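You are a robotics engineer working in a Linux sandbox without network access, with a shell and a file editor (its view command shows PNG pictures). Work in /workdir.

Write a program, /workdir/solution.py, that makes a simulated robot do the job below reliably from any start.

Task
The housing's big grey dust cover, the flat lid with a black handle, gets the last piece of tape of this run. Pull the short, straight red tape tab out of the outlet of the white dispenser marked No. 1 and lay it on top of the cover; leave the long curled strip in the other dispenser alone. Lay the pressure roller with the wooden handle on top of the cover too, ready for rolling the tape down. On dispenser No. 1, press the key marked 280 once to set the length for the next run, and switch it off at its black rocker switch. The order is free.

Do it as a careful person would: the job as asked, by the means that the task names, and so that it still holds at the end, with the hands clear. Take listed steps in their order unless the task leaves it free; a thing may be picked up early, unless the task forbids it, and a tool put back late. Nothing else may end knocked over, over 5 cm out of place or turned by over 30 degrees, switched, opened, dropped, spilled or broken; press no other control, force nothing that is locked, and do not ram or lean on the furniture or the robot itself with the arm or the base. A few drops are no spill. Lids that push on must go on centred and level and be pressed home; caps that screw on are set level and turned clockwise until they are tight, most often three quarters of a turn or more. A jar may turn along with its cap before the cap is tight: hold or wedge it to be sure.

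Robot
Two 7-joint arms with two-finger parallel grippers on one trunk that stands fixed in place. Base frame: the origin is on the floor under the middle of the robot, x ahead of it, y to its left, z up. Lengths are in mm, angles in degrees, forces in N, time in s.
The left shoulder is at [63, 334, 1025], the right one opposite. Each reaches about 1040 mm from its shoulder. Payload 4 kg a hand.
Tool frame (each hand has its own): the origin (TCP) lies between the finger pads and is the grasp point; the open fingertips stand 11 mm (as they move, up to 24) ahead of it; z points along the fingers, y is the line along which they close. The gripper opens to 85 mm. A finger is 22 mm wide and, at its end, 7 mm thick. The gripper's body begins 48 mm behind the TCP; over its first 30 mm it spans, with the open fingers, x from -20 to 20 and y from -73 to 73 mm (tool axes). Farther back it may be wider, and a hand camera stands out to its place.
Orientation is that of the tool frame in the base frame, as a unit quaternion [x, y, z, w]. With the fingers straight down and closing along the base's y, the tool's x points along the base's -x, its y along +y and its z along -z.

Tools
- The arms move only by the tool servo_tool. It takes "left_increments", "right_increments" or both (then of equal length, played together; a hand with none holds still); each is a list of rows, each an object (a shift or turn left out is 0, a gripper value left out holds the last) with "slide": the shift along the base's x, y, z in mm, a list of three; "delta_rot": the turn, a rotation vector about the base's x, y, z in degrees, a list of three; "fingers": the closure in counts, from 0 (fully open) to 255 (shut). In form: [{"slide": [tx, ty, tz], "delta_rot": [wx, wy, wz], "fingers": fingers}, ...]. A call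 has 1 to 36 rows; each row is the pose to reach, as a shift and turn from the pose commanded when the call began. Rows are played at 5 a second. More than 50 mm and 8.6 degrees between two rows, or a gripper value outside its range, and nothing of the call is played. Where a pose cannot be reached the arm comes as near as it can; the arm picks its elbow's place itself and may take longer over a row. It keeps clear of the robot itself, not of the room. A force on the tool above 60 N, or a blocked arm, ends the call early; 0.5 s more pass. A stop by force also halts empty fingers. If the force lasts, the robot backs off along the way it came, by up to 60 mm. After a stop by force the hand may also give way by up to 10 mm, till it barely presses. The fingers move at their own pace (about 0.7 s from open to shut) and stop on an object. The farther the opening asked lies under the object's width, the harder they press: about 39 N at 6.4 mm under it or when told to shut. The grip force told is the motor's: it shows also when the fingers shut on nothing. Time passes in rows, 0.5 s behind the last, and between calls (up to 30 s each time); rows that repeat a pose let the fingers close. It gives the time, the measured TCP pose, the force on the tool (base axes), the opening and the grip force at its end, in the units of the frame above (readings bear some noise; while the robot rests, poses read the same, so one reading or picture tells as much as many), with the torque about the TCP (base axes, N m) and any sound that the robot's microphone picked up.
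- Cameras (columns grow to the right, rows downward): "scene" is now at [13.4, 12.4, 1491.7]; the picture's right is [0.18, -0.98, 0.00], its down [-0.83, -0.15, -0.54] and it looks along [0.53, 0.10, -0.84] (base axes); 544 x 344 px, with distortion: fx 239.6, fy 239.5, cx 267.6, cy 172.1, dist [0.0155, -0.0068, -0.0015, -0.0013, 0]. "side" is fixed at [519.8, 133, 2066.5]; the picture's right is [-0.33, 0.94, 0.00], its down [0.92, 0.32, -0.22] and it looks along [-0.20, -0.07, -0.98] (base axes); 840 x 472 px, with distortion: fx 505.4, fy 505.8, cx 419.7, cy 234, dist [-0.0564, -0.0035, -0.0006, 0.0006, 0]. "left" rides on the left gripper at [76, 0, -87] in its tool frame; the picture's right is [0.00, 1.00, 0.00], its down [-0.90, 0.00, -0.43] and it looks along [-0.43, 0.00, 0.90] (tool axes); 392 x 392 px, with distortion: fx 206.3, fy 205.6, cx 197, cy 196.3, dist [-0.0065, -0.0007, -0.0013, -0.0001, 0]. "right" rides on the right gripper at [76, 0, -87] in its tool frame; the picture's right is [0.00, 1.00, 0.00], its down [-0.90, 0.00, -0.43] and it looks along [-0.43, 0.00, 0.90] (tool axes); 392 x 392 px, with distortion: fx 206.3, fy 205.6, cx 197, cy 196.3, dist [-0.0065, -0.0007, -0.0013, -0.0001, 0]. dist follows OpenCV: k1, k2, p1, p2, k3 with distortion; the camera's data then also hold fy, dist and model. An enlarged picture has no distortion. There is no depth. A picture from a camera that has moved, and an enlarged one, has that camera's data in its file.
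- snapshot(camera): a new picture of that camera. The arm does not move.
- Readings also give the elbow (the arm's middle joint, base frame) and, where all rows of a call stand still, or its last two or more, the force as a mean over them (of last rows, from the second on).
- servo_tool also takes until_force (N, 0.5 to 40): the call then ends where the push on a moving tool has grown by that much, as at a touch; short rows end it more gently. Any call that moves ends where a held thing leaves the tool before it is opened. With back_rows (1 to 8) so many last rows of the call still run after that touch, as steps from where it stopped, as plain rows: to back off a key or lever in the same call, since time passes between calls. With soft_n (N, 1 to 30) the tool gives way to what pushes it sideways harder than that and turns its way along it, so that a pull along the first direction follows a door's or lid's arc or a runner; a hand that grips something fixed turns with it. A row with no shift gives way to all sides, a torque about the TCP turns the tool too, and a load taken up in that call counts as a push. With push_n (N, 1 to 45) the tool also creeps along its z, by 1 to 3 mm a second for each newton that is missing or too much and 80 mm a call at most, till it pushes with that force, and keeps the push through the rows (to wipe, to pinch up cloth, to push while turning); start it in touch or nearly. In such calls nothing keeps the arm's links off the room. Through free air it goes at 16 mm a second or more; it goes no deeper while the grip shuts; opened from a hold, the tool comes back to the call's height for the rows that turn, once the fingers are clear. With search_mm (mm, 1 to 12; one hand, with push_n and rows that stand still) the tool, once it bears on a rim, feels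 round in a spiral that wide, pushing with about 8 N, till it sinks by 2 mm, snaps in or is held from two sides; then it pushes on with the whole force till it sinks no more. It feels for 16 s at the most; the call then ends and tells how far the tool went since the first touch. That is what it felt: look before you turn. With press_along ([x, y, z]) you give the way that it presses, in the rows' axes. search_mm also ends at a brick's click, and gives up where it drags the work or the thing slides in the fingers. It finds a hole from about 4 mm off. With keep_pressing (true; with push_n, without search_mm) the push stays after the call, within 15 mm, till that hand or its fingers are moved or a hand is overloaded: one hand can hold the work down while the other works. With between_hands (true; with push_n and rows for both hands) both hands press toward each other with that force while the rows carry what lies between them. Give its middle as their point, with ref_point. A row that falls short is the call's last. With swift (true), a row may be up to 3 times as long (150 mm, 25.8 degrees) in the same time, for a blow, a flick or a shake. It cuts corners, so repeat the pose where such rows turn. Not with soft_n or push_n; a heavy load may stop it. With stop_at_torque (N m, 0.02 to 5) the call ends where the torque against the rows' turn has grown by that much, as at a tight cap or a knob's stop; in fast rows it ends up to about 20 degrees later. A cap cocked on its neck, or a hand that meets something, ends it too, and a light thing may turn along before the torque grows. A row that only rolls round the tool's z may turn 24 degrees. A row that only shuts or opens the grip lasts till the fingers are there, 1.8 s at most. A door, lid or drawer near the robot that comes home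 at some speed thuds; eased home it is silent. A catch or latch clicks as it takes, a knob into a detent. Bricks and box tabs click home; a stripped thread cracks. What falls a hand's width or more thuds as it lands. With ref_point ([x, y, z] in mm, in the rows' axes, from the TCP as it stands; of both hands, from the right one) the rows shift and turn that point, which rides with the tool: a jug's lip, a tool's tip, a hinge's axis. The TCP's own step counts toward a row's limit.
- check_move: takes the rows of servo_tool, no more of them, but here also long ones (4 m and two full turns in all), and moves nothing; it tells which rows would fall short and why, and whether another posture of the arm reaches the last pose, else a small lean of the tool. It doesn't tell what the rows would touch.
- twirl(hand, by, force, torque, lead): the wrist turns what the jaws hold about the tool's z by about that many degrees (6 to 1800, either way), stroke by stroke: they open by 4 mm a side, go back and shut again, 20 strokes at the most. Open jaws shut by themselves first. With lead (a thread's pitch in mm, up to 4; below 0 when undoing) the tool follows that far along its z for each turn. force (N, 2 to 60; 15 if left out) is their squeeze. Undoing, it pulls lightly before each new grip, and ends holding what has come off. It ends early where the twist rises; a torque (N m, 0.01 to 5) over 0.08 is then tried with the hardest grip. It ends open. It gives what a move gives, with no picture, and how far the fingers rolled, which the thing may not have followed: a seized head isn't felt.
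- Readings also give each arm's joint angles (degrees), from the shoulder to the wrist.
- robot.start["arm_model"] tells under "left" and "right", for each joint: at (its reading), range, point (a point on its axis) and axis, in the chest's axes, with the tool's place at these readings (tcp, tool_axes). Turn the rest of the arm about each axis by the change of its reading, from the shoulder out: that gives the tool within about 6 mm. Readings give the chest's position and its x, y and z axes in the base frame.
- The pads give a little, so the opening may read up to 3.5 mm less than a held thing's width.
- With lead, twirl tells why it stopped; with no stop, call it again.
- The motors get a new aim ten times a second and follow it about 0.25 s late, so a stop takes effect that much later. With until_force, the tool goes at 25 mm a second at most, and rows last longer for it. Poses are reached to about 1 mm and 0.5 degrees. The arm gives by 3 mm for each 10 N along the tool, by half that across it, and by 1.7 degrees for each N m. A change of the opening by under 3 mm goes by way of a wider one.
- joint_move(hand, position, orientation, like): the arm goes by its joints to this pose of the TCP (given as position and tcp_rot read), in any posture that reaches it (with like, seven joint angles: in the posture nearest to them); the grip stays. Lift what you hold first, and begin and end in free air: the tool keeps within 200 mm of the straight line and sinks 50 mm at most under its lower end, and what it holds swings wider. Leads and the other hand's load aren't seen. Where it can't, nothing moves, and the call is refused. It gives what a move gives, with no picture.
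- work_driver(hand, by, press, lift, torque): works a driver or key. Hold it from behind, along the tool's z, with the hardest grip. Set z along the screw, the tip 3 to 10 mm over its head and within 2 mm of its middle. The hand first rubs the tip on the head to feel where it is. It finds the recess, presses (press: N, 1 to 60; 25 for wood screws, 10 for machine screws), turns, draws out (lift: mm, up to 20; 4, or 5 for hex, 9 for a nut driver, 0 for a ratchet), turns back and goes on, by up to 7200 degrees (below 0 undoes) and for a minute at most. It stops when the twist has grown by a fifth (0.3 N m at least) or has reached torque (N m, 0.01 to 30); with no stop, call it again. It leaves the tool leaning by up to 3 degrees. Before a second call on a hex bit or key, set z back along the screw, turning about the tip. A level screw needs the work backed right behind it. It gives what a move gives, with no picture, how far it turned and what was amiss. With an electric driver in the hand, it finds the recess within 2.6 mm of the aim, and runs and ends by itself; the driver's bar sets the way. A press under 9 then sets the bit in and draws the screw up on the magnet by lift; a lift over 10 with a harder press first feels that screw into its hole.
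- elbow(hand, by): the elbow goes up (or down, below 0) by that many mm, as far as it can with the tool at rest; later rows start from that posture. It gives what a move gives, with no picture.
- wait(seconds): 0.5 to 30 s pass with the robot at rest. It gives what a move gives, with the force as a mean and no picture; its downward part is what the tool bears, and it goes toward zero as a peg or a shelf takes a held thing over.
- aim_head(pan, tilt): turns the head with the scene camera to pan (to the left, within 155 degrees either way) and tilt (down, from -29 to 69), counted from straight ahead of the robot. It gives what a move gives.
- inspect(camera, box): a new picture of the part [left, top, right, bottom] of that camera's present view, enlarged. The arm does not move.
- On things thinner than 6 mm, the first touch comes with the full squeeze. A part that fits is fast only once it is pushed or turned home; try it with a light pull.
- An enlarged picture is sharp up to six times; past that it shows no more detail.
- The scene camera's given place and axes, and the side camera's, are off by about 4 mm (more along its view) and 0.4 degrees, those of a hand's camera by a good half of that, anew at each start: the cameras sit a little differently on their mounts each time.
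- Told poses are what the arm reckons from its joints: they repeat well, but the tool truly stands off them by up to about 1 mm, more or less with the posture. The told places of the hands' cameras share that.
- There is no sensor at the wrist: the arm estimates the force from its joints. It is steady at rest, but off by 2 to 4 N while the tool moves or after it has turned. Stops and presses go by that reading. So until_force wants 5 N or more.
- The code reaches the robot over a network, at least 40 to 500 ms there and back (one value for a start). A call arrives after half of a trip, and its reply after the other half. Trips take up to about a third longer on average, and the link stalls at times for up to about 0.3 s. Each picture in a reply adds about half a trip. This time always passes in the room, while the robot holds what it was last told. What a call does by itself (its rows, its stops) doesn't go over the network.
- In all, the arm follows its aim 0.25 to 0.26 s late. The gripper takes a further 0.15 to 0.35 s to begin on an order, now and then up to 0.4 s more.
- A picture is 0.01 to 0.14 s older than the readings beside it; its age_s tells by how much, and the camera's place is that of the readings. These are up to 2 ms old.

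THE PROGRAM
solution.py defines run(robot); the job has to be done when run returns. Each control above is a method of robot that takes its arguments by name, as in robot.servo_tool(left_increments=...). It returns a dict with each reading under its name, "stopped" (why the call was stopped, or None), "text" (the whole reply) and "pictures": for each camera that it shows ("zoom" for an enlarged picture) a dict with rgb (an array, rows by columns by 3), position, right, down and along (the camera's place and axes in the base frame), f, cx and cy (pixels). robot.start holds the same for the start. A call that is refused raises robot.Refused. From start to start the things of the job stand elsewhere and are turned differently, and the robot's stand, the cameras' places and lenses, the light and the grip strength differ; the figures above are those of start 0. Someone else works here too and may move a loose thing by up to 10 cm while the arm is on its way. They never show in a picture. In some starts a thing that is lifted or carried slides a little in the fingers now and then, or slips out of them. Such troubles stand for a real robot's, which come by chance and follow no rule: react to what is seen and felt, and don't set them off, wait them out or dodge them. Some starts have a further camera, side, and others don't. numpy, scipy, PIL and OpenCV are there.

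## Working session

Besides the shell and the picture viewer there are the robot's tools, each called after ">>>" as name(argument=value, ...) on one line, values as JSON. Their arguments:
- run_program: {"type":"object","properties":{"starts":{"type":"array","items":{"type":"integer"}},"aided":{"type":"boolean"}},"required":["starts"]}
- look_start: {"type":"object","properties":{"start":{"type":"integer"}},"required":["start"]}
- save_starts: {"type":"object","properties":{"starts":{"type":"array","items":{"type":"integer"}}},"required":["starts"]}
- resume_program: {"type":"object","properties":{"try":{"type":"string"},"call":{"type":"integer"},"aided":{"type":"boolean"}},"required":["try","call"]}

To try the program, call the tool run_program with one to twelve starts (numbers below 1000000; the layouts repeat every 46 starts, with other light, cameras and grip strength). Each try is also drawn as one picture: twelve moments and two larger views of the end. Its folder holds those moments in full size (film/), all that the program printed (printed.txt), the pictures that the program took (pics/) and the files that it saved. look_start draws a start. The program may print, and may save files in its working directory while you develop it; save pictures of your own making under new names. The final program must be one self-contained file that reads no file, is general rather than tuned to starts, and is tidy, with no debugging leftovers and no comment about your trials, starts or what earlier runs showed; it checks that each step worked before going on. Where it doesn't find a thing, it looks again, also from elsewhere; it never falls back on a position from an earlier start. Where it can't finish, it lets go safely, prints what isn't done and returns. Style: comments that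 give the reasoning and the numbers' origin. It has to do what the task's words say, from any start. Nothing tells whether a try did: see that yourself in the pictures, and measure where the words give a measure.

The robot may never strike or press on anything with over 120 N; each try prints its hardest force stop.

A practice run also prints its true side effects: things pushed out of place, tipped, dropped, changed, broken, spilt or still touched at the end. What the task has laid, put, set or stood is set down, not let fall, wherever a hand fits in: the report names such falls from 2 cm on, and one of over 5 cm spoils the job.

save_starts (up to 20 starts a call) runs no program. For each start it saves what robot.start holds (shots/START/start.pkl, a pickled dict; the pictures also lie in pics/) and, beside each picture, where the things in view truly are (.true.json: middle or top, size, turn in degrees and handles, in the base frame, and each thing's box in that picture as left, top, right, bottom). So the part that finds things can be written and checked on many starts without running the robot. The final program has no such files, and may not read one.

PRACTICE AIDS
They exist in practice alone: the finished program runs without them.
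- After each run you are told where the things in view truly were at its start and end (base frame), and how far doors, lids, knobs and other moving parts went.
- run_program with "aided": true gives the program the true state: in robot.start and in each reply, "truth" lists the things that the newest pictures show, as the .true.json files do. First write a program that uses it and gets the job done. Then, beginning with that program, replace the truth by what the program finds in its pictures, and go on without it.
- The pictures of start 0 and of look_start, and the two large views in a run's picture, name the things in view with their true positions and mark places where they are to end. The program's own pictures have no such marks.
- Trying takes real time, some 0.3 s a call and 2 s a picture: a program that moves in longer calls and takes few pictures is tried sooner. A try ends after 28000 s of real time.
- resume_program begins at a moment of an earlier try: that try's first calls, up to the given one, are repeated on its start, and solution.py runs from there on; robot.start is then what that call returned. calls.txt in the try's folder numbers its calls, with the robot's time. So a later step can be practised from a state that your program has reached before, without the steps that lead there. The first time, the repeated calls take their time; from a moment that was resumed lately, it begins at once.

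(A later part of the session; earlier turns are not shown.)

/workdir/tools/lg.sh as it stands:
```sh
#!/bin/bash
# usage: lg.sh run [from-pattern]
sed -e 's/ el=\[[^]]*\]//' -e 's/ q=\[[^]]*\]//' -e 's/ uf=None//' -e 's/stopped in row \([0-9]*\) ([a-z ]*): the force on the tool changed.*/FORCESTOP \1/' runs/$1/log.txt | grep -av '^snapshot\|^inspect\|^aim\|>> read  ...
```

View /workdir/runs/018_start7/film.png

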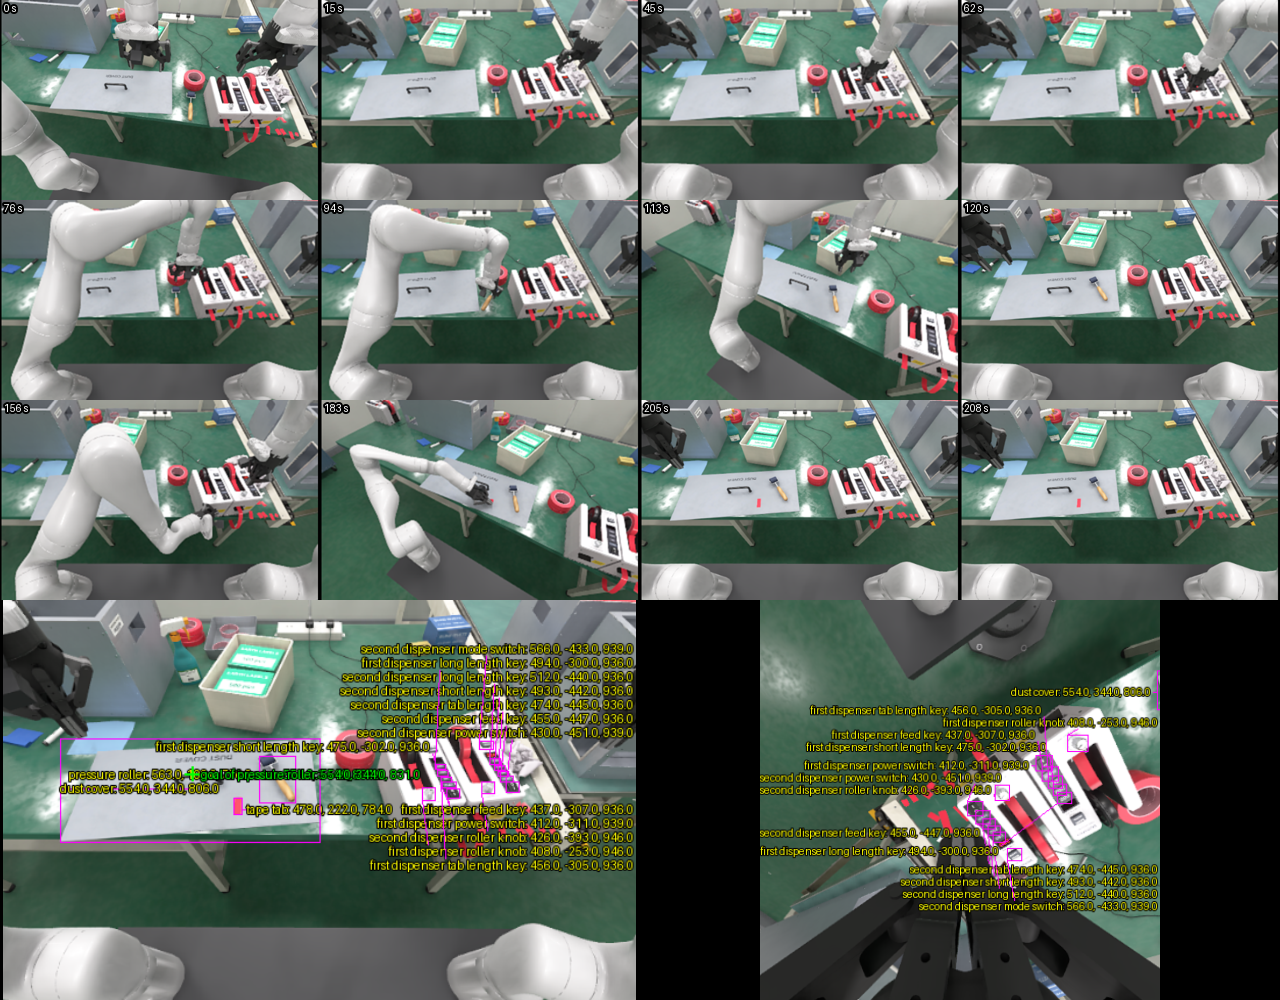

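>>> run_program(starts=[8,10,11,12,13,15], aided=true)

```text
start 8: the program ran to its end; ended at 215 s after 114 calls; force stops 0; side effects: none; picture: runs/019_start8/film.png
truly, at the start (base frame, mm): tape tab middle [361.0, -209.0, 859.0], its own corners [[330.0, -203.0, 856.0], [333.0, -223.0, 856.0], [392.0, -215.0, 860.0], [389.0, -195.0, 860.0]], 100% lying open; dust cover middle [532.0, 391.0, 806.0], turned 84.0 degrees; pressure roller middle [482.0, -55.0, 793.0], turned 0.0 degrees; first dispenser short length key middle [475.0, -252.0, 936.0], slid to -0.0 (shut 0.0, open 2.0); first dispenser power switch middle [412.0, -261.0, 939.0], turned to 7.0 degrees (shut -7.0, open 7.0); first dispenser roller knob middle [408.0, -203.0, 946.0], turned to 70.0 degrees (shut -70.0, open 70.0); first dispenser feed key middle [437.0, -257.0, 936.0], slid to -0.0 (shut 0.0, open 2.0); first dispenser tab length key middle [456.0, -255.0, 936.0], slid to -0.0 (shut 0.0, open 2.0); first dispenser long length key middle [494.0, -250.0, 936.0], slid to -0.0 (shut 0.0, open 2.0); second dispenser roller knob middle [426.0, -343.0, 946.0], turned to 70.0 degrees (shut -70.0, open 70.0); first dispenser mode switch middle [548.0, -243.0, 939.0], turned to -7.0 degrees (shut -7.0, open 7.0); first dispenser reel hub middle [565.0, -188.0, 910.0], turned to 0.0 degrees (shut 0.0, open 360.0); second dispenser power switch middle [430.0, -401.0, 939.0], turned to 7.0 degrees (shut -7.0, open 7.0); second dispenser feed key middle [455.0, -397.0, 936.0], slid to -0.0 (shut 0.0, open 2.0); first tape dispenser middle [483.0, -209.0, 857.0], turned -82.0 degrees; second dispenser tab length key middle [474.0, -395.0, 936.0], slid to -0.0 (shut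 0.0, open 2.0)
truly, at the end (base frame, mm): tape tab middle [428.0, 284.0, 783.0], its own corners [[400.0, 298.0, 783.0], [398.0, 278.0, 783.0], [454.0, 270.0, 783.0], [458.0, 289.0, 783.0]], 100% lying open; dust cover middle [532.0, 391.0, 806.0], turned 84.0 degrees; pressure roller middle [491.0, 156.0, 797.0], turned 18.0 degrees; first dispenser short length key middle [475.0, -252.0, 936.0], slid to -0.0 (shut 0.0, open 2.0); first dispenser power switch middle [412.0, -261.0, 939.0], turned to -7.0 degrees (shut -7.0, open 7.0); second dispenser power switch middle [430.0, -401.0, 939.0], turned to 7.0 degrees (shut -7.0, open 7.0); second dispenser roller knob middle [426.0, -343.0, 946.0], turned to 70.0 degrees (shut -70.0, open 70.0); second dispenser feed key middle [455.0, -397.0, 936.0], slid to -0.0 (shut 0.0, open 2.0); second dispenser tab length key middle [474.0, -395.0, 936.0], slid to -0.0 (shut 0.0, open 2.0); second dispenser short length key middle [493.0, -392.0, 936.0], slid to -0.0 (shut 0.0, open 2.0); second dispenser long length key middle [512.0, -390.0, 936.0], slid to -0.0 (shut 0.0, open 2.0); first dispenser feed key middle [437.0, -257.0, 936.0], slid to -0.0 (shut 0.0, open 2.0); first dispenser tab length key middle [456.0, -255.0, 936.0], slid to -0.0 (shut 0.0, open 2.0); first dispenser roller knob middle [408.0, -203.0, 946.0], turned to 70.0 degrees (shut -70.0, open 70.0); second dispenser mode switch middle [566.0, -383.0, 939.0], turned to -7.0 degrees (shut -7.0, open 7.0); first dispenser long length key middle [494.0, -250.0, 936.0], slid to -0.0 (shut 0.0, open 2.0)
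truly, parts that move: first dispenser short length key slides from 0 (shut) to 2 (open) mm: -0 at the start, -0 to -0 on the way, -0 at the end; first dispenser power switch turns from -7 (shut) to 7 (open) degrees: 7 at the start, -7 to 7 on the way, -7 at the end; first dispenser roller knob turns from -70 (shut) to 70 (open) degrees: 70 at the start, 70 to 70 on the way, 70 at the end; first dispenser feed key slides from 0 (shut) to 2 (open) mm: -0 at the start, -0 to -0 on the way, -0 at the end; first dispenser tab length key slides from 0 (shut) to 2 (open) mm: -0 at the start, -0 to -0 on the way, -0 at the end; first dispenser long length key slides from 0 (shut) to 2 (open) mm: -0 at the start, -0 to -0 on the way, -0 at the end; second dispenser roller knob turns from -70 (shut) to 70 (open) degrees: 70 at the start, 70 to 70 on the way, 70 at the end; first dispenser mode switch turns from -7 (shut) to 7 (open) degrees: -7 at the start, -7 to -7 on the way, -7 at the end
All done.

start 10: the program ran to its end; ended at 242 s after 130 calls; force stops 0; side effects: none; picture: runs/019_start10/film.png
truly, at the start (base frame, mm): tape tab middle [411.0, -209.0, 859.0], its own corners [[380.0, -203.0, 856.0], [383.0, -223.0, 856.0], [442.0, -215.0, 860.0], [439.0, -195.0, 860.0]], 100% lying open; dust cover middle [599.0, 393.0, 805.0], turned 96.0 degrees; pressure roller middle [532.0, -55.0, 793.0], turned 0.0 degrees; first dispenser short length key middle [525.0, -252.0, 936.0], slid to -0.0 (shut 0.0, open 2.0); first dispenser power switch middle [462.0, -261.0, 939.0], turned to 7.0 degrees (shut -7.0, open 7.0); first dispenser roller knob middle [458.0, -203.0, 946.0], turned to 70.0 degrees (shut -70.0, open 70.0); first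 dispenser feed key middle [487.0, -257.0, 936.0], slid to -0.0 (shut 0.0, open 2.0); second dispenser roller knob middle [476.0, -343.0, 946.0], turned to 70.0 degrees (shut -70.0, open 70.0); first dispenser tab length key middle [506.0, -255.0, 936.0], slid to -0.0 (shut 0.0, open 2.0); first dispenser long length key middle [544.0, -250.0, 936.0], slid to -0.0 (shut 0.0, open 2.0); second dispenser power switch middle [480.0, -401.0, 939.0], turned to 7.0 degrees (shut -7.0, open 7.0); second dispenser feed key middle [505.0, -397.0, 936.0], slid to -0.0 (shut 0.0, open 2.0); second dispenser tab length key middle [524.0, -395.0, 936.0], slid to -0.0 (shut 0.0, open 2.0); first dispenser mode switch middle [598.0, -243.0, 939.0], turned to -7.0 degrees (shut -7.0, open 7.0); second dispenser short length key middle [543.0, -392.0, 936.0], slid to -0.0 (shut 0.0, open 2.0); second dispenser long length key middle [562.0, -390.0, 936.0], slid to -0.0 (shut 0.0, open 2.0)
truly, at the end (base frame, mm): tape tab middle [522.0, 272.0, 783.0], its own corners [[492.0, 279.0, 783.0], [494.0, 259.0, 783.0], [553.0, 265.0, 783.0], [550.0, 285.0, 783.0]], 100% lying open; dust cover middle [599.0, 393.0, 805.0], turned 96.0 degrees; pressure roller middle [607.0, 161.0, 796.0], turned 32.0 degrees; first dispenser short length key middle [525.0, -252.0, 936.0], slid to -0.0 (shut 0.0, open 2.0); first dispenser power switch middle [462.0, -261.0, 939.0], turned to -7.0 degrees (shut -7.0, open 7.0); second dispenser power switch middle [480.0, -401.0, 939.0], turned to 7.0 degrees (shut -7.0, open 7.0); second dispenser roller knob middle [476.0, -343.0, 946.0], turned to 70.0 degrees (shut -70.0, open 70.0); second dispenser feed key middle [505.0, -397.0, 936.0], slid to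 -0.0 (shut 0.0, open 2.0); second dispenser tab length key middle [524.0, -395.0, 936.0], slid to -0.0 (shut 0.0, open 2.0); second dispenser short length key middle [543.0, -392.0, 936.0], slid to -0.0 (shut 0.0, open 2.0); first dispenser feed key middle [487.0, -257.0, 936.0], slid to -0.0 (shut 0.0, open 2.0); second dispenser long length key middle [562.0, -390.0, 936.0], slid to -0.0 (shut 0.0, open 2.0); first dispenser roller knob middle [458.0, -203.0, 946.0], turned to 70.0 degrees (shut -70.0, open 70.0); first dispenser tab length key middle [506.0, -255.0, 936.0], slid to -0.0 (shut 0.0, open 2.0); first dispenser long length key middle [544.0, -250.0, 936.0], slid to -0.0 (shut 0.0, open 2.0); second dispenser mode switch middle [616.0, -383.0, 939.0], turned to -7.0 degrees (shut -7.0, open 7.0)
truly, parts that move: first dispenser short length key slides from 0 (shut) to 2 (open) mm: -0 at the start, -0 to -0 on the way, -0 at the end; first dispenser power switch turns from -7 (shut) to 7 (open) degrees: 7 at the start, -7 to 7 on the way, -7 at the end; first dispenser roller knob turns from -70 (shut) to 70 (open) degrees: 70 at the start, 70 to 70 on the way, 70 at the end; first dispenser feed key slides from 0 (shut) to 2 (open) mm: -0 at the start, -0 to -0 on the way, -0 at the end; second dispenser roller knob turns from -70 (shut) to 70 (open) degrees: 70 at the start, 70 to 70 on the way, 70 at the end; first dispenser tab length key slides from 0 (shut) to 2 (open) mm: -0 at the start, -0 to -0 on the way, -0 at the end; first dispenser long length key slides from 0 (shut) to 2 (open) mm: -0 at the start, -0 to -0 on the way, -0 at the end; second dispenser power switch turns from -7 (shut) to 7 (open) degrees: 7 at the start, 7 to 7 on the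 way, 7 at the end
While trying to lay the roller on the cover: the left hand didn't get there (stopped in row 8 (left hand): the held thing left the tool; the commanded pose is now the measured one).
All done.

start 11: the program ran to its end; ended at 232 s after 114 calls; force stops 0; side effects: none; picture: runs/019_start11/film.png
truly, at the start (base frame, mm): tape tab middle [361.0, -259.0, 859.0], its own corners [[330.0, -253.0, 856.0], [333.0, -273.0, 856.0], [392.0, -265.0, 860.0], [389.0, -245.0, 860.0]], 100% lying open; dust cover middle [542.0, 347.0, 806.0], turned 85.0 degrees; pressure roller middle [482.0, -105.0, 793.0], turned 0.0 degrees; first dispenser short length key middle [475.0, -302.0, 936.0], slid to -0.0 (shut 0.0, open 2.0); first dispenser power switch middle [412.0, -311.0, 939.0], turned to 7.0 degrees (shut -7.0, open 7.0); first dispenser roller knob middle [408.0, -253.0, 946.0], turned to 70.0 degrees (shut -70.0, open 70.0); first dispenser feed key middle [437.0, -307.0, 936.0], slid to -0.0 (shut 0.0, open 2.0); first dispenser tab length key middle [456.0, -305.0, 936.0], slid to -0.0 (shut 0.0, open 2.0); second dispenser roller knob middle [426.0, -393.0, 946.0], turned to 70.0 degrees (shut -70.0, open 70.0); first dispenser long length key middle [494.0, -300.0, 936.0], slid to -0.0 (shut 0.0, open 2.0); first dispenser mode switch middle [548.0, -293.0, 939.0], turned to -7.0 degrees (shut -7.0, open 7.0); second dispenser power switch middle [430.0, -451.0, 939.0], turned to 7.0 degrees (shut -7.0, open 7.0); second dispenser feed key middle [455.0, -447.0, 936.0], slid to -0.0 (shut 0.0, open 2.0); second dispenser tab length key middle [474.0, -445.0, 936.0], slid to -0.0 (shut 0.0, open 2.0); second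 dispenser short length key middle [493.0, -442.0, 936.0], slid to -0.0 (shut 0.0, open 2.0); second dispenser long length key middle [512.0, -440.0, 936.0], slid to -0.0 (shut 0.0, open 2.0)
truly, at the end (base frame, mm): tape tab middle [436.0, 241.0, 784.0], its own corners [[408.0, 255.0, 784.0], [406.0, 235.0, 783.0], [464.0, 228.0, 783.0], [467.0, 247.0, 784.0]], 100% lying open; dust cover middle [542.0, 347.0, 806.0], turned 85.0 degrees; pressure roller middle [499.0, 116.0, 796.0], turned 21.0 degrees; first dispenser short length key middle [475.0, -302.0, 936.0], slid to -0.0 (shut 0.0, open 2.0); first dispenser power switch middle [412.0, -311.0, 939.0], turned to -7.0 degrees (shut -7.0, open 7.0); second dispenser roller knob middle [426.0, -393.0, 946.0], turned to 70.0 degrees (shut -70.0, open 70.0); second dispenser power switch middle [430.0, -451.0, 939.0], turned to 7.0 degrees (shut -7.0, open 7.0); second dispenser feed key middle [455.0, -447.0, 936.0], slid to -0.0 (shut 0.0, open 2.0); second dispenser tab length key middle [474.0, -445.0, 936.0], slid to -0.0 (shut 0.0, open 2.0); first dispenser feed key middle [437.0, -307.0, 936.0], slid to -0.0 (shut 0.0, open 2.0); second dispenser short length key middle [493.0, -442.0, 936.0], slid to -0.0 (shut 0.0, open 2.0); first dispenser roller knob middle [408.0, -253.0, 946.0], turned to 70.0 degrees (shut -70.0, open 70.0); first dispenser tab length key middle [456.0, -305.0, 936.0], slid to -0.0 (shut 0.0, open 2.0); second dispenser long length key middle [512.0, -440.0, 936.0], slid to -0.0 (shut 0.0, open 2.0); first dispenser long length key middle [494.0, -300.0, 936.0], slid to -0.0 (shut 0.0, open 2.0); second dispenser mode switch middle [566.0, -433.0, 939.0], turned to -7.0 degrees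 (shut -7.0, open 7.0)
truly, parts that move: first dispenser short length key slides from 0 (shut) to 2 (open) mm: -0 at the start, -0 to -0 on the way, -0 at the end; first dispenser power switch turns from -7 (shut) to 7 (open) degrees: 7 at the start, -7 to 7 on the way, -7 at the end; first dispenser roller knob turns from -70 (shut) to 70 (open) degrees: 70 at the start, 70 to 70 on the way, 70 at the end; first dispenser feed key slides from 0 (shut) to 2 (open) mm: -0 at the start, -0 to -0 on the way, -0 at the end; first dispenser tab length key slides from 0 (shut) to 2 (open) mm: -0 at the start, -0 to -0 on the way, -0 at the end; second dispenser roller knob turns from -70 (shut) to 70 (open) degrees: 70 at the start, 70 to 70 on the way, 70 at the end; first dispenser long length key slides from 0 (shut) to 2 (open) mm: -0 at the start, -0 to -0 on the way, -0 at the end; first dispenser mode switch turns from -7 (shut) to 7 (open) degrees: -7 at the start, -7 to -7 on the way, -7 at the end
All done.

start 12: the program ran to its end; ended at 216 s after 120 calls; force stops 0; side effects: none; picture: runs/019_start12/film.png
truly, at the start (base frame, mm): tape tab middle [411.0, -159.0, 859.0], its own corners [[380.0, -153.0, 856.0], [383.0, -173.0, 856.0], [442.0, -165.0, 860.0], [439.0, -145.0, 860.0]], 100% lying open; dust cover middle [583.0, 458.0, 805.0], turned 97.0 degrees; pressure roller middle [532.0, -5.0, 793.0], turned 0.0 degrees; first dispenser short length key middle [525.0, -202.0, 936.0], slid to -0.0 (shut 0.0, open 2.0); first dispenser power switch middle [462.0, -211.0, 939.0], turned to 7.0 degrees (shut -7.0, open 7.0); first dispenser roller knob middle [458.0, -153.0, 946.0], turned to 70.0 degrees (shut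 -70.0, open 70.0); first dispenser feed key middle [487.0, -207.0, 936.0], slid to -0.0 (shut 0.0, open 2.0); first dispenser tab length key middle [506.0, -205.0, 936.0], slid to -0.0 (shut 0.0, open 2.0); second dispenser roller knob middle [476.0, -293.0, 946.0], turned to 70.0 degrees (shut -70.0, open 70.0); first dispenser long length key middle [544.0, -200.0, 936.0], slid to -0.0 (shut 0.0, open 2.0); second dispenser power switch middle [480.0, -351.0, 939.0], turned to 7.0 degrees (shut -7.0, open 7.0); first dispenser mode switch middle [598.0, -193.0, 939.0], turned to -7.0 degrees (shut -7.0, open 7.0); second dispenser feed key middle [505.0, -347.0, 936.0], slid to -0.0 (shut 0.0, open 2.0); second dispenser tab length key middle [524.0, -345.0, 936.0], slid to -0.0 (shut 0.0, open 2.0); second dispenser short length key middle [543.0, -342.0, 936.0], slid to -0.0 (shut 0.0, open 2.0); first dispenser reel hub middle [615.0, -138.0, 910.0], turned to 0.0 degrees (shut 0.0, open 360.0)
truly, at the end (base frame, mm): tape tab middle [512.0, 332.0, 783.0], its own corners [[482.0, 338.0, 783.0], [485.0, 318.0, 783.0], [541.0, 325.0, 783.0], [540.0, 344.0, 783.0]], 100% lying open; dust cover middle [583.0, 458.0, 805.0], turned 97.0 degrees; pressure roller middle [605.0, 223.0, 796.0], turned 33.0 degrees; first dispenser short length key middle [525.0, -202.0, 936.0], slid to -0.0 (shut 0.0, open 2.0); first dispenser power switch middle [462.0, -211.0, 939.0], turned to -7.0 degrees (shut -7.0, open 7.0); second dispenser power switch middle [480.0, -351.0, 939.0], turned to 7.0 degrees (shut -7.0, open 7.0); second dispenser roller knob middle [476.0, -293.0, 946.0], turned to 70.0 degrees (shut -70.0, open 70.0); second dispenser feed key middle [505.0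, -347.0, 936.0], slid to -0.0 (shut 0.0, open 2.0); second dispenser tab length key middle [524.0, -345.0, 936.0], slid to -0.0 (shut 0.0, open 2.0); second dispenser short length key middle [543.0, -342.0, 936.0], slid to -0.0 (shut 0.0, open 2.0); second dispenser long length key middle [562.0, -340.0, 936.0], slid to -0.0 (shut 0.0, open 2.0); first dispenser feed key middle [487.0, -207.0, 936.0], slid to -0.0 (shut 0.0, open 2.0); first dispenser tab length key middle [506.0, -205.0, 936.0], slid to -0.0 (shut 0.0, open 2.0); first dispenser roller knob middle [458.0, -153.0, 946.0], turned to 70.0 degrees (shut -70.0, open 70.0); second dispenser mode switch middle [616.0, -333.0, 939.0], turned to -7.0 degrees (shut -7.0, open 7.0); first dispenser long length key middle [544.0, -200.0, 936.0], slid to -0.0 (shut 0.0, open 2.0)
truly, parts that move: first dispenser short length key slides from 0 (shut) to 2 (open) mm: -0 at the start, -0 to -0 on the way, -0 at the end; first dispenser power switch turns from -7 (shut) to 7 (open) degrees: 7 at the start, -7 to 7 on the way, -7 at the end; first dispenser roller knob turns from -70 (shut) to 70 (open) degrees: 70 at the start, 70 to 70 on the way, 70 at the end; first dispenser feed key slides from 0 (shut) to 2 (open) mm: -0 at the start, -0 to -0 on the way, -0 at the end; first dispenser tab length key slides from 0 (shut) to 2 (open) mm: -0 at the start, -0 to -0 on the way, -0 at the end; second dispenser roller knob turns from -70 (shut) to 70 (open) degrees: 70 at the start, 70 to 70 on the way, 70 at the end; first dispenser long length key slides from 0 (shut) to 2 (open) mm: -0 at the start, -0 to -0 on the way, -0 at the end; second dispenser power switch turns from -7 (shut) to 7 (open) degrees: 7 at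 the start, 7 to 7 on the way, 7 at the end
All done.

start 13: the program ran to its end; ended at 198 s after 114 calls; force stops 0; side effects: none; picture: runs/019_start13/film.png
truly, at the start (base frame, mm): tape tab middle [361.0, -159.0, 859.0], its own corners [[330.0, -153.0, 856.0], [333.0, -173.0, 856.0], [392.0, -165.0, 860.0], [389.0, -145.0, 860.0]], 100% lying open; dust cover middle [570.0, 400.0, 806.0], turned -90.0 degrees; pressure roller middle [448.0, 0.0, 789.0], turned 174.0 degrees; first dispenser short length key middle [475.0, -202.0, 936.0], slid to -0.0 (shut 0.0, open 2.0); first dispenser power switch middle [412.0, -211.0, 939.0], turned to 7.0 degrees (shut -7.0, open 7.0); first dispenser roller knob middle [408.0, -153.0, 946.0], turned to 70.0 degrees (shut -70.0, open 70.0); first dispenser feed key middle [437.0, -207.0, 936.0], slid to -0.0 (shut 0.0, open 2.0); first dispenser tab length key middle [456.0, -205.0, 936.0], slid to -0.0 (shut 0.0, open 2.0); second dispenser roller knob middle [426.0, -293.0, 946.0], turned to 70.0 degrees (shut -70.0, open 70.0); first dispenser long length key middle [494.0, -200.0, 936.0], slid to -0.0 (shut 0.0, open 2.0); first dispenser mode switch middle [548.0, -193.0, 939.0], turned to -7.0 degrees (shut -7.0, open 7.0); second dispenser power switch middle [430.0, -351.0, 939.0], turned to 7.0 degrees (shut -7.0, open 7.0); second dispenser feed key middle [455.0, -347.0, 936.0], slid to -0.0 (shut 0.0, open 2.0); second dispenser tab length key middle [474.0, -345.0, 936.0], slid to -0.0 (shut 0.0, open 2.0); second dispenser short length key middle [493.0, -342.0, 936.0], slid to -0.0 (shut 0.0, open 2.0); first dispenser reel hub middle [565.0, -138.0, 910.0], turned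 to 0.0 degrees (shut 0.0, open 360.0)
truly, at the end (base frame, mm): tape tab middle [485.0, 292.0, 783.0], its own corners [[456.0, 302.0, 783.0], [456.0, 282.0, 783.0], [515.0, 282.0, 783.0], [515.0, 302.0, 783.0]], 100% lying open; dust cover middle [570.0, 400.0, 806.0], turned -90.0 degrees; pressure roller middle [560.0, 174.0, 796.0], turned -155.0 degrees; first dispenser short length key middle [475.0, -202.0, 936.0], slid to -0.0 (shut 0.0, open 2.0); first dispenser power switch middle [412.0, -211.0, 939.0], turned to -7.0 degrees (shut -7.0, open 7.0); second dispenser power switch middle [430.0, -351.0, 939.0], turned to 7.0 degrees (shut -7.0, open 7.0); second dispenser roller knob middle [426.0, -293.0, 946.0], turned to 70.0 degrees (shut -70.0, open 70.0); second dispenser feed key middle [455.0, -347.0, 936.0], slid to -0.0 (shut 0.0, open 2.0); second dispenser tab length key middle [474.0, -345.0, 936.0], slid to -0.0 (shut 0.0, open 2.0); second dispenser short length key middle [493.0, -342.0, 936.0], slid to -0.0 (shut 0.0, open 2.0); second dispenser long length key middle [512.0, -340.0, 936.0], slid to -0.0 (shut 0.0, open 2.0); first dispenser feed key middle [437.0, -207.0, 936.0], slid to -0.0 (shut 0.0, open 2.0); second dispenser mode switch middle [566.0, -333.0, 939.0], turned to -7.0 degrees (shut -7.0, open 7.0); first dispenser tab length key middle [456.0, -205.0, 936.0], slid to -0.0 (shut 0.0, open 2.0); first dispenser roller knob middle [408.0, -153.0, 946.0], turned to 70.0 degrees (shut -70.0, open 70.0); first dispenser long length key middle [494.0, -200.0, 936.0], slid to -0.0 (shut 0.0, open 2.0)
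truly, parts that move: first dispenser short length key slides from 0 (shut) to 2 (open) mm: -0 at the start, -0 to -0 on the way, -0 at the end; first dispenser power switch turns from -7 (shut) to 7 (open) degrees: 7 at the start, -7 to 7 on the way, -7 at the end; first dispenser roller knob turns from -70 (shut) to 70 (open) degrees: 70 at the start, 70 to 70 on the way, 70 at the end; first dispenser feed key slides from 0 (shut) to 2 (open) mm: -0 at the start, -0 to -0 on the way, -0 at the end; first dispenser tab length key slides from 0 (shut) to 2 (open) mm: -0 at the start, -0 to -0 on the way, -0 at the end; second dispenser roller knob turns from -70 (shut) to 70 (open) degrees: 70 at the start, 70 to 70 on the way, 70 at the end; first dispenser long length key slides from 0 (shut) to 2 (open) mm: -0 at the start, -0 to -0 on the way, -0 at the end; first dispenser mode switch turns from -7 (shut) to 7 (open) degrees: -7 at the start, -7 to -7 on the way, -7 at the end
All done.

start 15: the program ran to its end; ended at 208 s after 114 calls; force stops 0; side effects: none; picture: runs/019_start15/film.png
truly, at the start (base frame, mm): tape tab middle [411.0, -259.0, 859.0], its own corners [[380.0, -253.0, 856.0], [383.0, -273.0, 856.0], [442.0, -265.0, 860.0], [439.0, -245.0, 860.0]], 100% lying open; dust cover middle [617.0, 332.0, 806.0], turned 93.0 degrees; pressure roller middle [532.0, -105.0, 793.0], turned 0.0 degrees; first dispenser short length key middle [525.0, -302.0, 936.0], slid to -0.0 (shut 0.0, open 2.0); first dispenser power switch middle [462.0, -311.0, 939.0], turned to 7.0 degrees (shut -7.0, open 7.0); first dispenser roller knob middle [458.0, -253.0, 946.0], turned to 70.0 degrees (shut -70.0, open 70.0); first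 dispenser feed key middle [487.0, -307.0, 936.0], slid to -0.0 (shut 0.0, open 2.0); first dispenser tab length key middle [506.0, -305.0, 936.0], slid to -0.0 (shut 0.0, open 2.0); first dispenser long length key middle [544.0, -300.0, 936.0], slid to -0.0 (shut 0.0, open 2.0); second dispenser roller knob middle [476.0, -393.0, 946.0], turned to 70.0 degrees (shut -70.0, open 70.0); first dispenser mode switch middle [598.0, -293.0, 939.0], turned to -7.0 degrees (shut -7.0, open 7.0); second dispenser power switch middle [480.0, -451.0, 939.0], turned to 7.0 degrees (shut -7.0, open 7.0); second dispenser feed key middle [505.0, -447.0, 936.0], slid to -0.0 (shut 0.0, open 2.0); first dispenser reel hub middle [615.0, -238.0, 910.0], turned to 0.0 degrees (shut 0.0, open 360.0); second dispenser tab length key middle [524.0, -445.0, 936.0], slid to -0.0 (shut 0.0, open 2.0); first tape dispenser middle [533.0, -259.0, 857.0], turned -82.0 degrees
truly, at the end (base frame, mm): tape tab middle [536.0, 222.0, 784.0], its own corners [[505.0, 230.0, 784.0], [506.0, 210.0, 783.0], [566.0, 213.0, 783.0], [565.0, 233.0, 783.0]], 100% lying open; dust cover middle [617.0, 332.0, 806.0], turned 93.0 degrees; pressure roller middle [615.0, 106.0, 796.0], turned 29.0 degrees; first dispenser short length key middle [525.0, -302.0, 936.0], slid to -0.0 (shut 0.0, open 2.0); first dispenser power switch middle [462.0, -311.0, 939.0], turned to -7.0 degrees (shut -7.0, open 7.0); second dispenser roller knob middle [476.0, -393.0, 946.0], turned to 70.0 degrees (shut -70.0, open 70.0); second dispenser power switch middle [480.0, -451.0, 939.0], turned to 7.0 degrees (shut -7.0, open 7.0); second dispenser feed key middle [505.0, -447.0, 936.0], slid to -0.0 (shut 0.0, open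 2.0); first dispenser feed key middle [487.0, -307.0, 936.0], slid to -0.0 (shut 0.0, open 2.0); second dispenser tab length key middle [524.0, -445.0, 936.0], slid to -0.0 (shut 0.0, open 2.0); first dispenser roller knob middle [458.0, -253.0, 946.0], turned to 70.0 degrees (shut -70.0, open 70.0); first dispenser tab length key middle [506.0, -305.0, 936.0], slid to -0.0 (shut 0.0, open 2.0); second dispenser short length key middle [543.0, -442.0, 936.0], slid to -0.0 (shut 0.0, open 2.0); second dispenser long length key middle [562.0, -440.0, 936.0], slid to -0.0 (shut 0.0, open 2.0); first dispenser long length key middle [544.0, -300.0, 936.0], slid to -0.0 (shut 0.0, open 2.0); second dispenser mode switch middle [616.0, -433.0, 939.0], turned to -7.0 degrees (shut -7.0, open 7.0)
truly, parts that move: first dispenser short length key slides from 0 (shut) to 2 (open) mm: -0 at the start, -0 to -0 on the way, -0 at the end; first dispenser power switch turns from -7 (shut) to 7 (open) degrees: 7 at the start, -7 to 7 on the way, -7 at the end; first dispenser roller knob turns from -70 (shut) to 70 (open) degrees: 70 at the start, 70 to 70 on the way, 70 at the end; first dispenser feed key slides from 0 (shut) to 2 (open) mm: -0 at the start, -0 to -0 on the way, -0 at the end; first dispenser tab length key slides from 0 (shut) to 2 (open) mm: -0 at the start, -0 to -0 on the way, -0 at the end; first dispenser long length key slides from 0 (shut) to 2 (open) mm: -0 at the start, -0 to -0 on the way, -0 at the end; second dispenser roller knob turns from -70 (shut) to 70 (open) degrees: 70 at the start, 70 to 70 on the way, 70 at the end; first dispenser mode switch turns from -7 (shut) to 7 (open) degrees: -7 at the start, -7 to -7 on the way, -7 at the end
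All done.
```

```bash
cd /workdir && for s in 8 10 11 12 13 15; do echo == $s $(grep -a -A1 "TRUE tab" runs/019_start$s/log.txt | grep -a "TRUE tab" | awk '{print $NF}' | tr '\n' ' '); grep -a -E "REFUSED|TRUE press" runs/019_start$s/log.txt | cut -c1-150 | head -4 | tr '\n' ' '; echo; done; tools/lg.sh 019_start10 | sed -n '/gap=23/,/find_tab_tip/p' | cut -c1-150 | head -50
```

```text
== 8 -4 -2 41 69 69 77 79 78 78 62 59 28 23 20 17 2 -0
   TRUE pressure roller ([482.0, -55.0, 793.0], 0.0)    TRUE pressure roller ([482.0, -55.0, 822.0], 0.0)    TRUE pressure roller ([490.0, 156.0, 821.0], 18.0)    TRUE pressure roller ([491.0, 156.0, 797.0], 18.0) 
== 10 -4 -2 43 54 54 62 62 62 62 62 46 49 25 22 18 12 -0
   TRUE pressure roller ([532.0, -55.0, 793.0], 0.0)    TRUE pressure roller ([532.0, -56.0, 793.0], 0.0)    TRUE pressure roller ([534.0, -55.0, 793.0], 1.0)    TRUE pressure roller ([535.0, -56.0, 793.0], 1.0) 
== 11 -4 -2 42 50 50 59 59 59 43 44 27 22 18 14 -0
   TRUE pressure roller ([482.0, -105.0, 793.0], 0.0)    TRUE pressure roller ([482.0, -107.0, 793.0], 1.0)    TRUE pressure roller ([482.0, -107.0, 822.0], 2.0)    TRUE pressure roller ([498.0, 116.0, 821.0], 21.0) 
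== 12 -4 -2 43 57 57 84 84 84 66 60 29 25 21 18 6 -0
   TRUE pressure roller ([532.0, -5.0, 793.0], 0.0)    TRUE pressure roller ([546.0, 38.0, 793.0], -30.0)    TRUE pressure roller ([545.0, 36.0, 793.0], -29.0)    TRUE pressure roller ([545.0, 36.0, 821.0], -29.0) 
== 13 -4 -2 42 54 54 62 63 63 46 47 23 20 16 9 -0
   TRUE pressure roller ([448.0, 0.0, 789.0], 174.0)    TRUE pressure roller ([448.0, 1.0, 789.0], 175.0)    TRUE pressure roller ([449.0, 0.0, 817.0], 175.0)    TRUE pressure roller ([560.0, 174.0, 815.0], -154.0) 
== 15 -4 -1 42 51 52 60 61 61 49 51 25 21 18 12 0 0
   TRUE pressure roller ([532.0, -105.0, 793.0], 0.0)    TRUE pressure roller ([532.0, -107.0, 793.0], 1.0)    TRUE pressure roller ([532.0, -107.0, 821.0], 1.0)    TRUE pressure roller ([614.0, 106.0, 821.0], 29.0) 
t=94.8 servo left n=1 p=[517.3, -55.8, 808.3] F=[-0.6, 0.8, -0.5] gap=23.1 gf=24.6  
   TRUE pressure roller ([534.0, -55.0, 793.0], 1.0)
t=97.5 servo left n=8 uf=12.0 p=[517.2, -55.8, 835.8] F=[0.0, 0.1, -0.3] gap=0.0 gf=13.3 stopped in row 8 (left hand): the held thing left the tool; t
!! While trying to lay the roller on the cover: the left hand didn't get there (stopped in row 8 (left hand): the held thing left the tool; the comman
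t=99.3 servo left n=5 p=[516.6, -55.9, 1050.3] F=[0.7, -0.5, -0.2] gap=0.0 gf=13.8  
t=102.3 joint left n=0 p=[329.6, 330.1, 1220.4] F=[0.9, 1.3, -0.1] gap=0.0 gf=13.1  
   >> find_cover -> P([595.9, 393.6, 783.0],6.5)
   >> find_roller -> P([503.7, -55.0, 792.0],0.2)
t=107.2 servo left n=1 p=[330.0, 329.7, 1220.4] F=[1.0, 1.7, 0.0] gap=44.0 gf=0.0  
t=110.7 servo left n=14 p=[522.3, -54.9, 998.0] F=[-0.3, 0.2, 0.5] gap=43.6 gf=0.2  
   >> find_roller -> P([502.7, -57.0, 792.0],1.2)
t=112.0 servo left n=1 p=[520.3, -56.1, 997.7] F=[-0.3, 0.1, -0.3] gap=44.0 gf=0.1  
t=117.2 servo left n=22 uf=12.0 p=[520.3, -57.0, 887.8] F=[0.9, 0.9, -0.2] gap=43.6 gf=0.1  
t=119.1 servo left n=6 uf=12.0 p=[520.4, -56.4, 857.9] F=[0.0, -0.6, 0.4] gap=43.6 gf=0.0  
t=122.7 servo left n=13 uf=12.0 p=[521.4, -56.8, 808.4] F=[-0.3, -0.5, 0.2] gap=43.6 gf=0.0  
   TRUE pressure roller ([535.0, -56.0, 793.0], 1.0)
t=124.7 servo left n=1 p=[521.3, -56.5, 808.7] F=[-1.0, -0.4, 1.4] gap=23.1 gf=24.6  
   TRUE pressure roller ([534.0, -56.0, 821.0], 1.0)
t=127.0 servo left n=8 uf=12.0 p=[521.0, -56.8, 836.7] F=[0.0, -0.5, -3.7] gap=23.1 gf=24.3  
   TRUE pressure roller ([607.0, 161.0, 821.0], 32.0)
t=130.3 servo left n=13 p=[595.4, 154.3, 836.0] F=[0.4, -0.9, -1.9] gap=23.1 gf=24.2  
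   TRUE pressure roller ([607.0, 161.0, 820.0], 32.0)
   >> moved_cover -> None
   TRUE pressure roller ([607.0, 161.0, 796.0], 32.0)
t=136.3 servo left n=16 uf=6 p=[595.7, 154.3, 811.5] F=[-0.4, 0.1, 0.6] gap=23.1 gf=24.0 FORCESTOP 16
t=137.6 servo left n=1 p=[595.7, 154.3, 811.6] F=[0.2, -0.3, 0.2] gap=44.0 gf=0.0  
t=139.5 servo left n=6 p=[594.7, 153.8, 1050.3] F=[0.0, -0.4, 0.3] gap=44.0 gf=0.0  
t=142.4 joint left n=0 p=[329.2, 330.3, 1219.9] F=[0.8, -0.6, -0.1] gap=44.0 gf=0.1  
   >> find_cover -> P([595.9, 393.6, 783.0],6.5)
   >> find_roller -> P([581.3, 145.3, 792.0],30.8)
   >> find_cover -> P([595.9, 393.6, 783.0],6.5)
t=150.4 servo right n=9 p=[453.0, -307.5, 1057.0] F=[-0.7, 0.3, -1.3] gap=0.0 gf=19.4  
   >> fit_panel -> P([510.5, -253.2, 934.0],7.9)
   >> find_tab_tip -> P([382.3, -212.9, 860.0],7.9)
```

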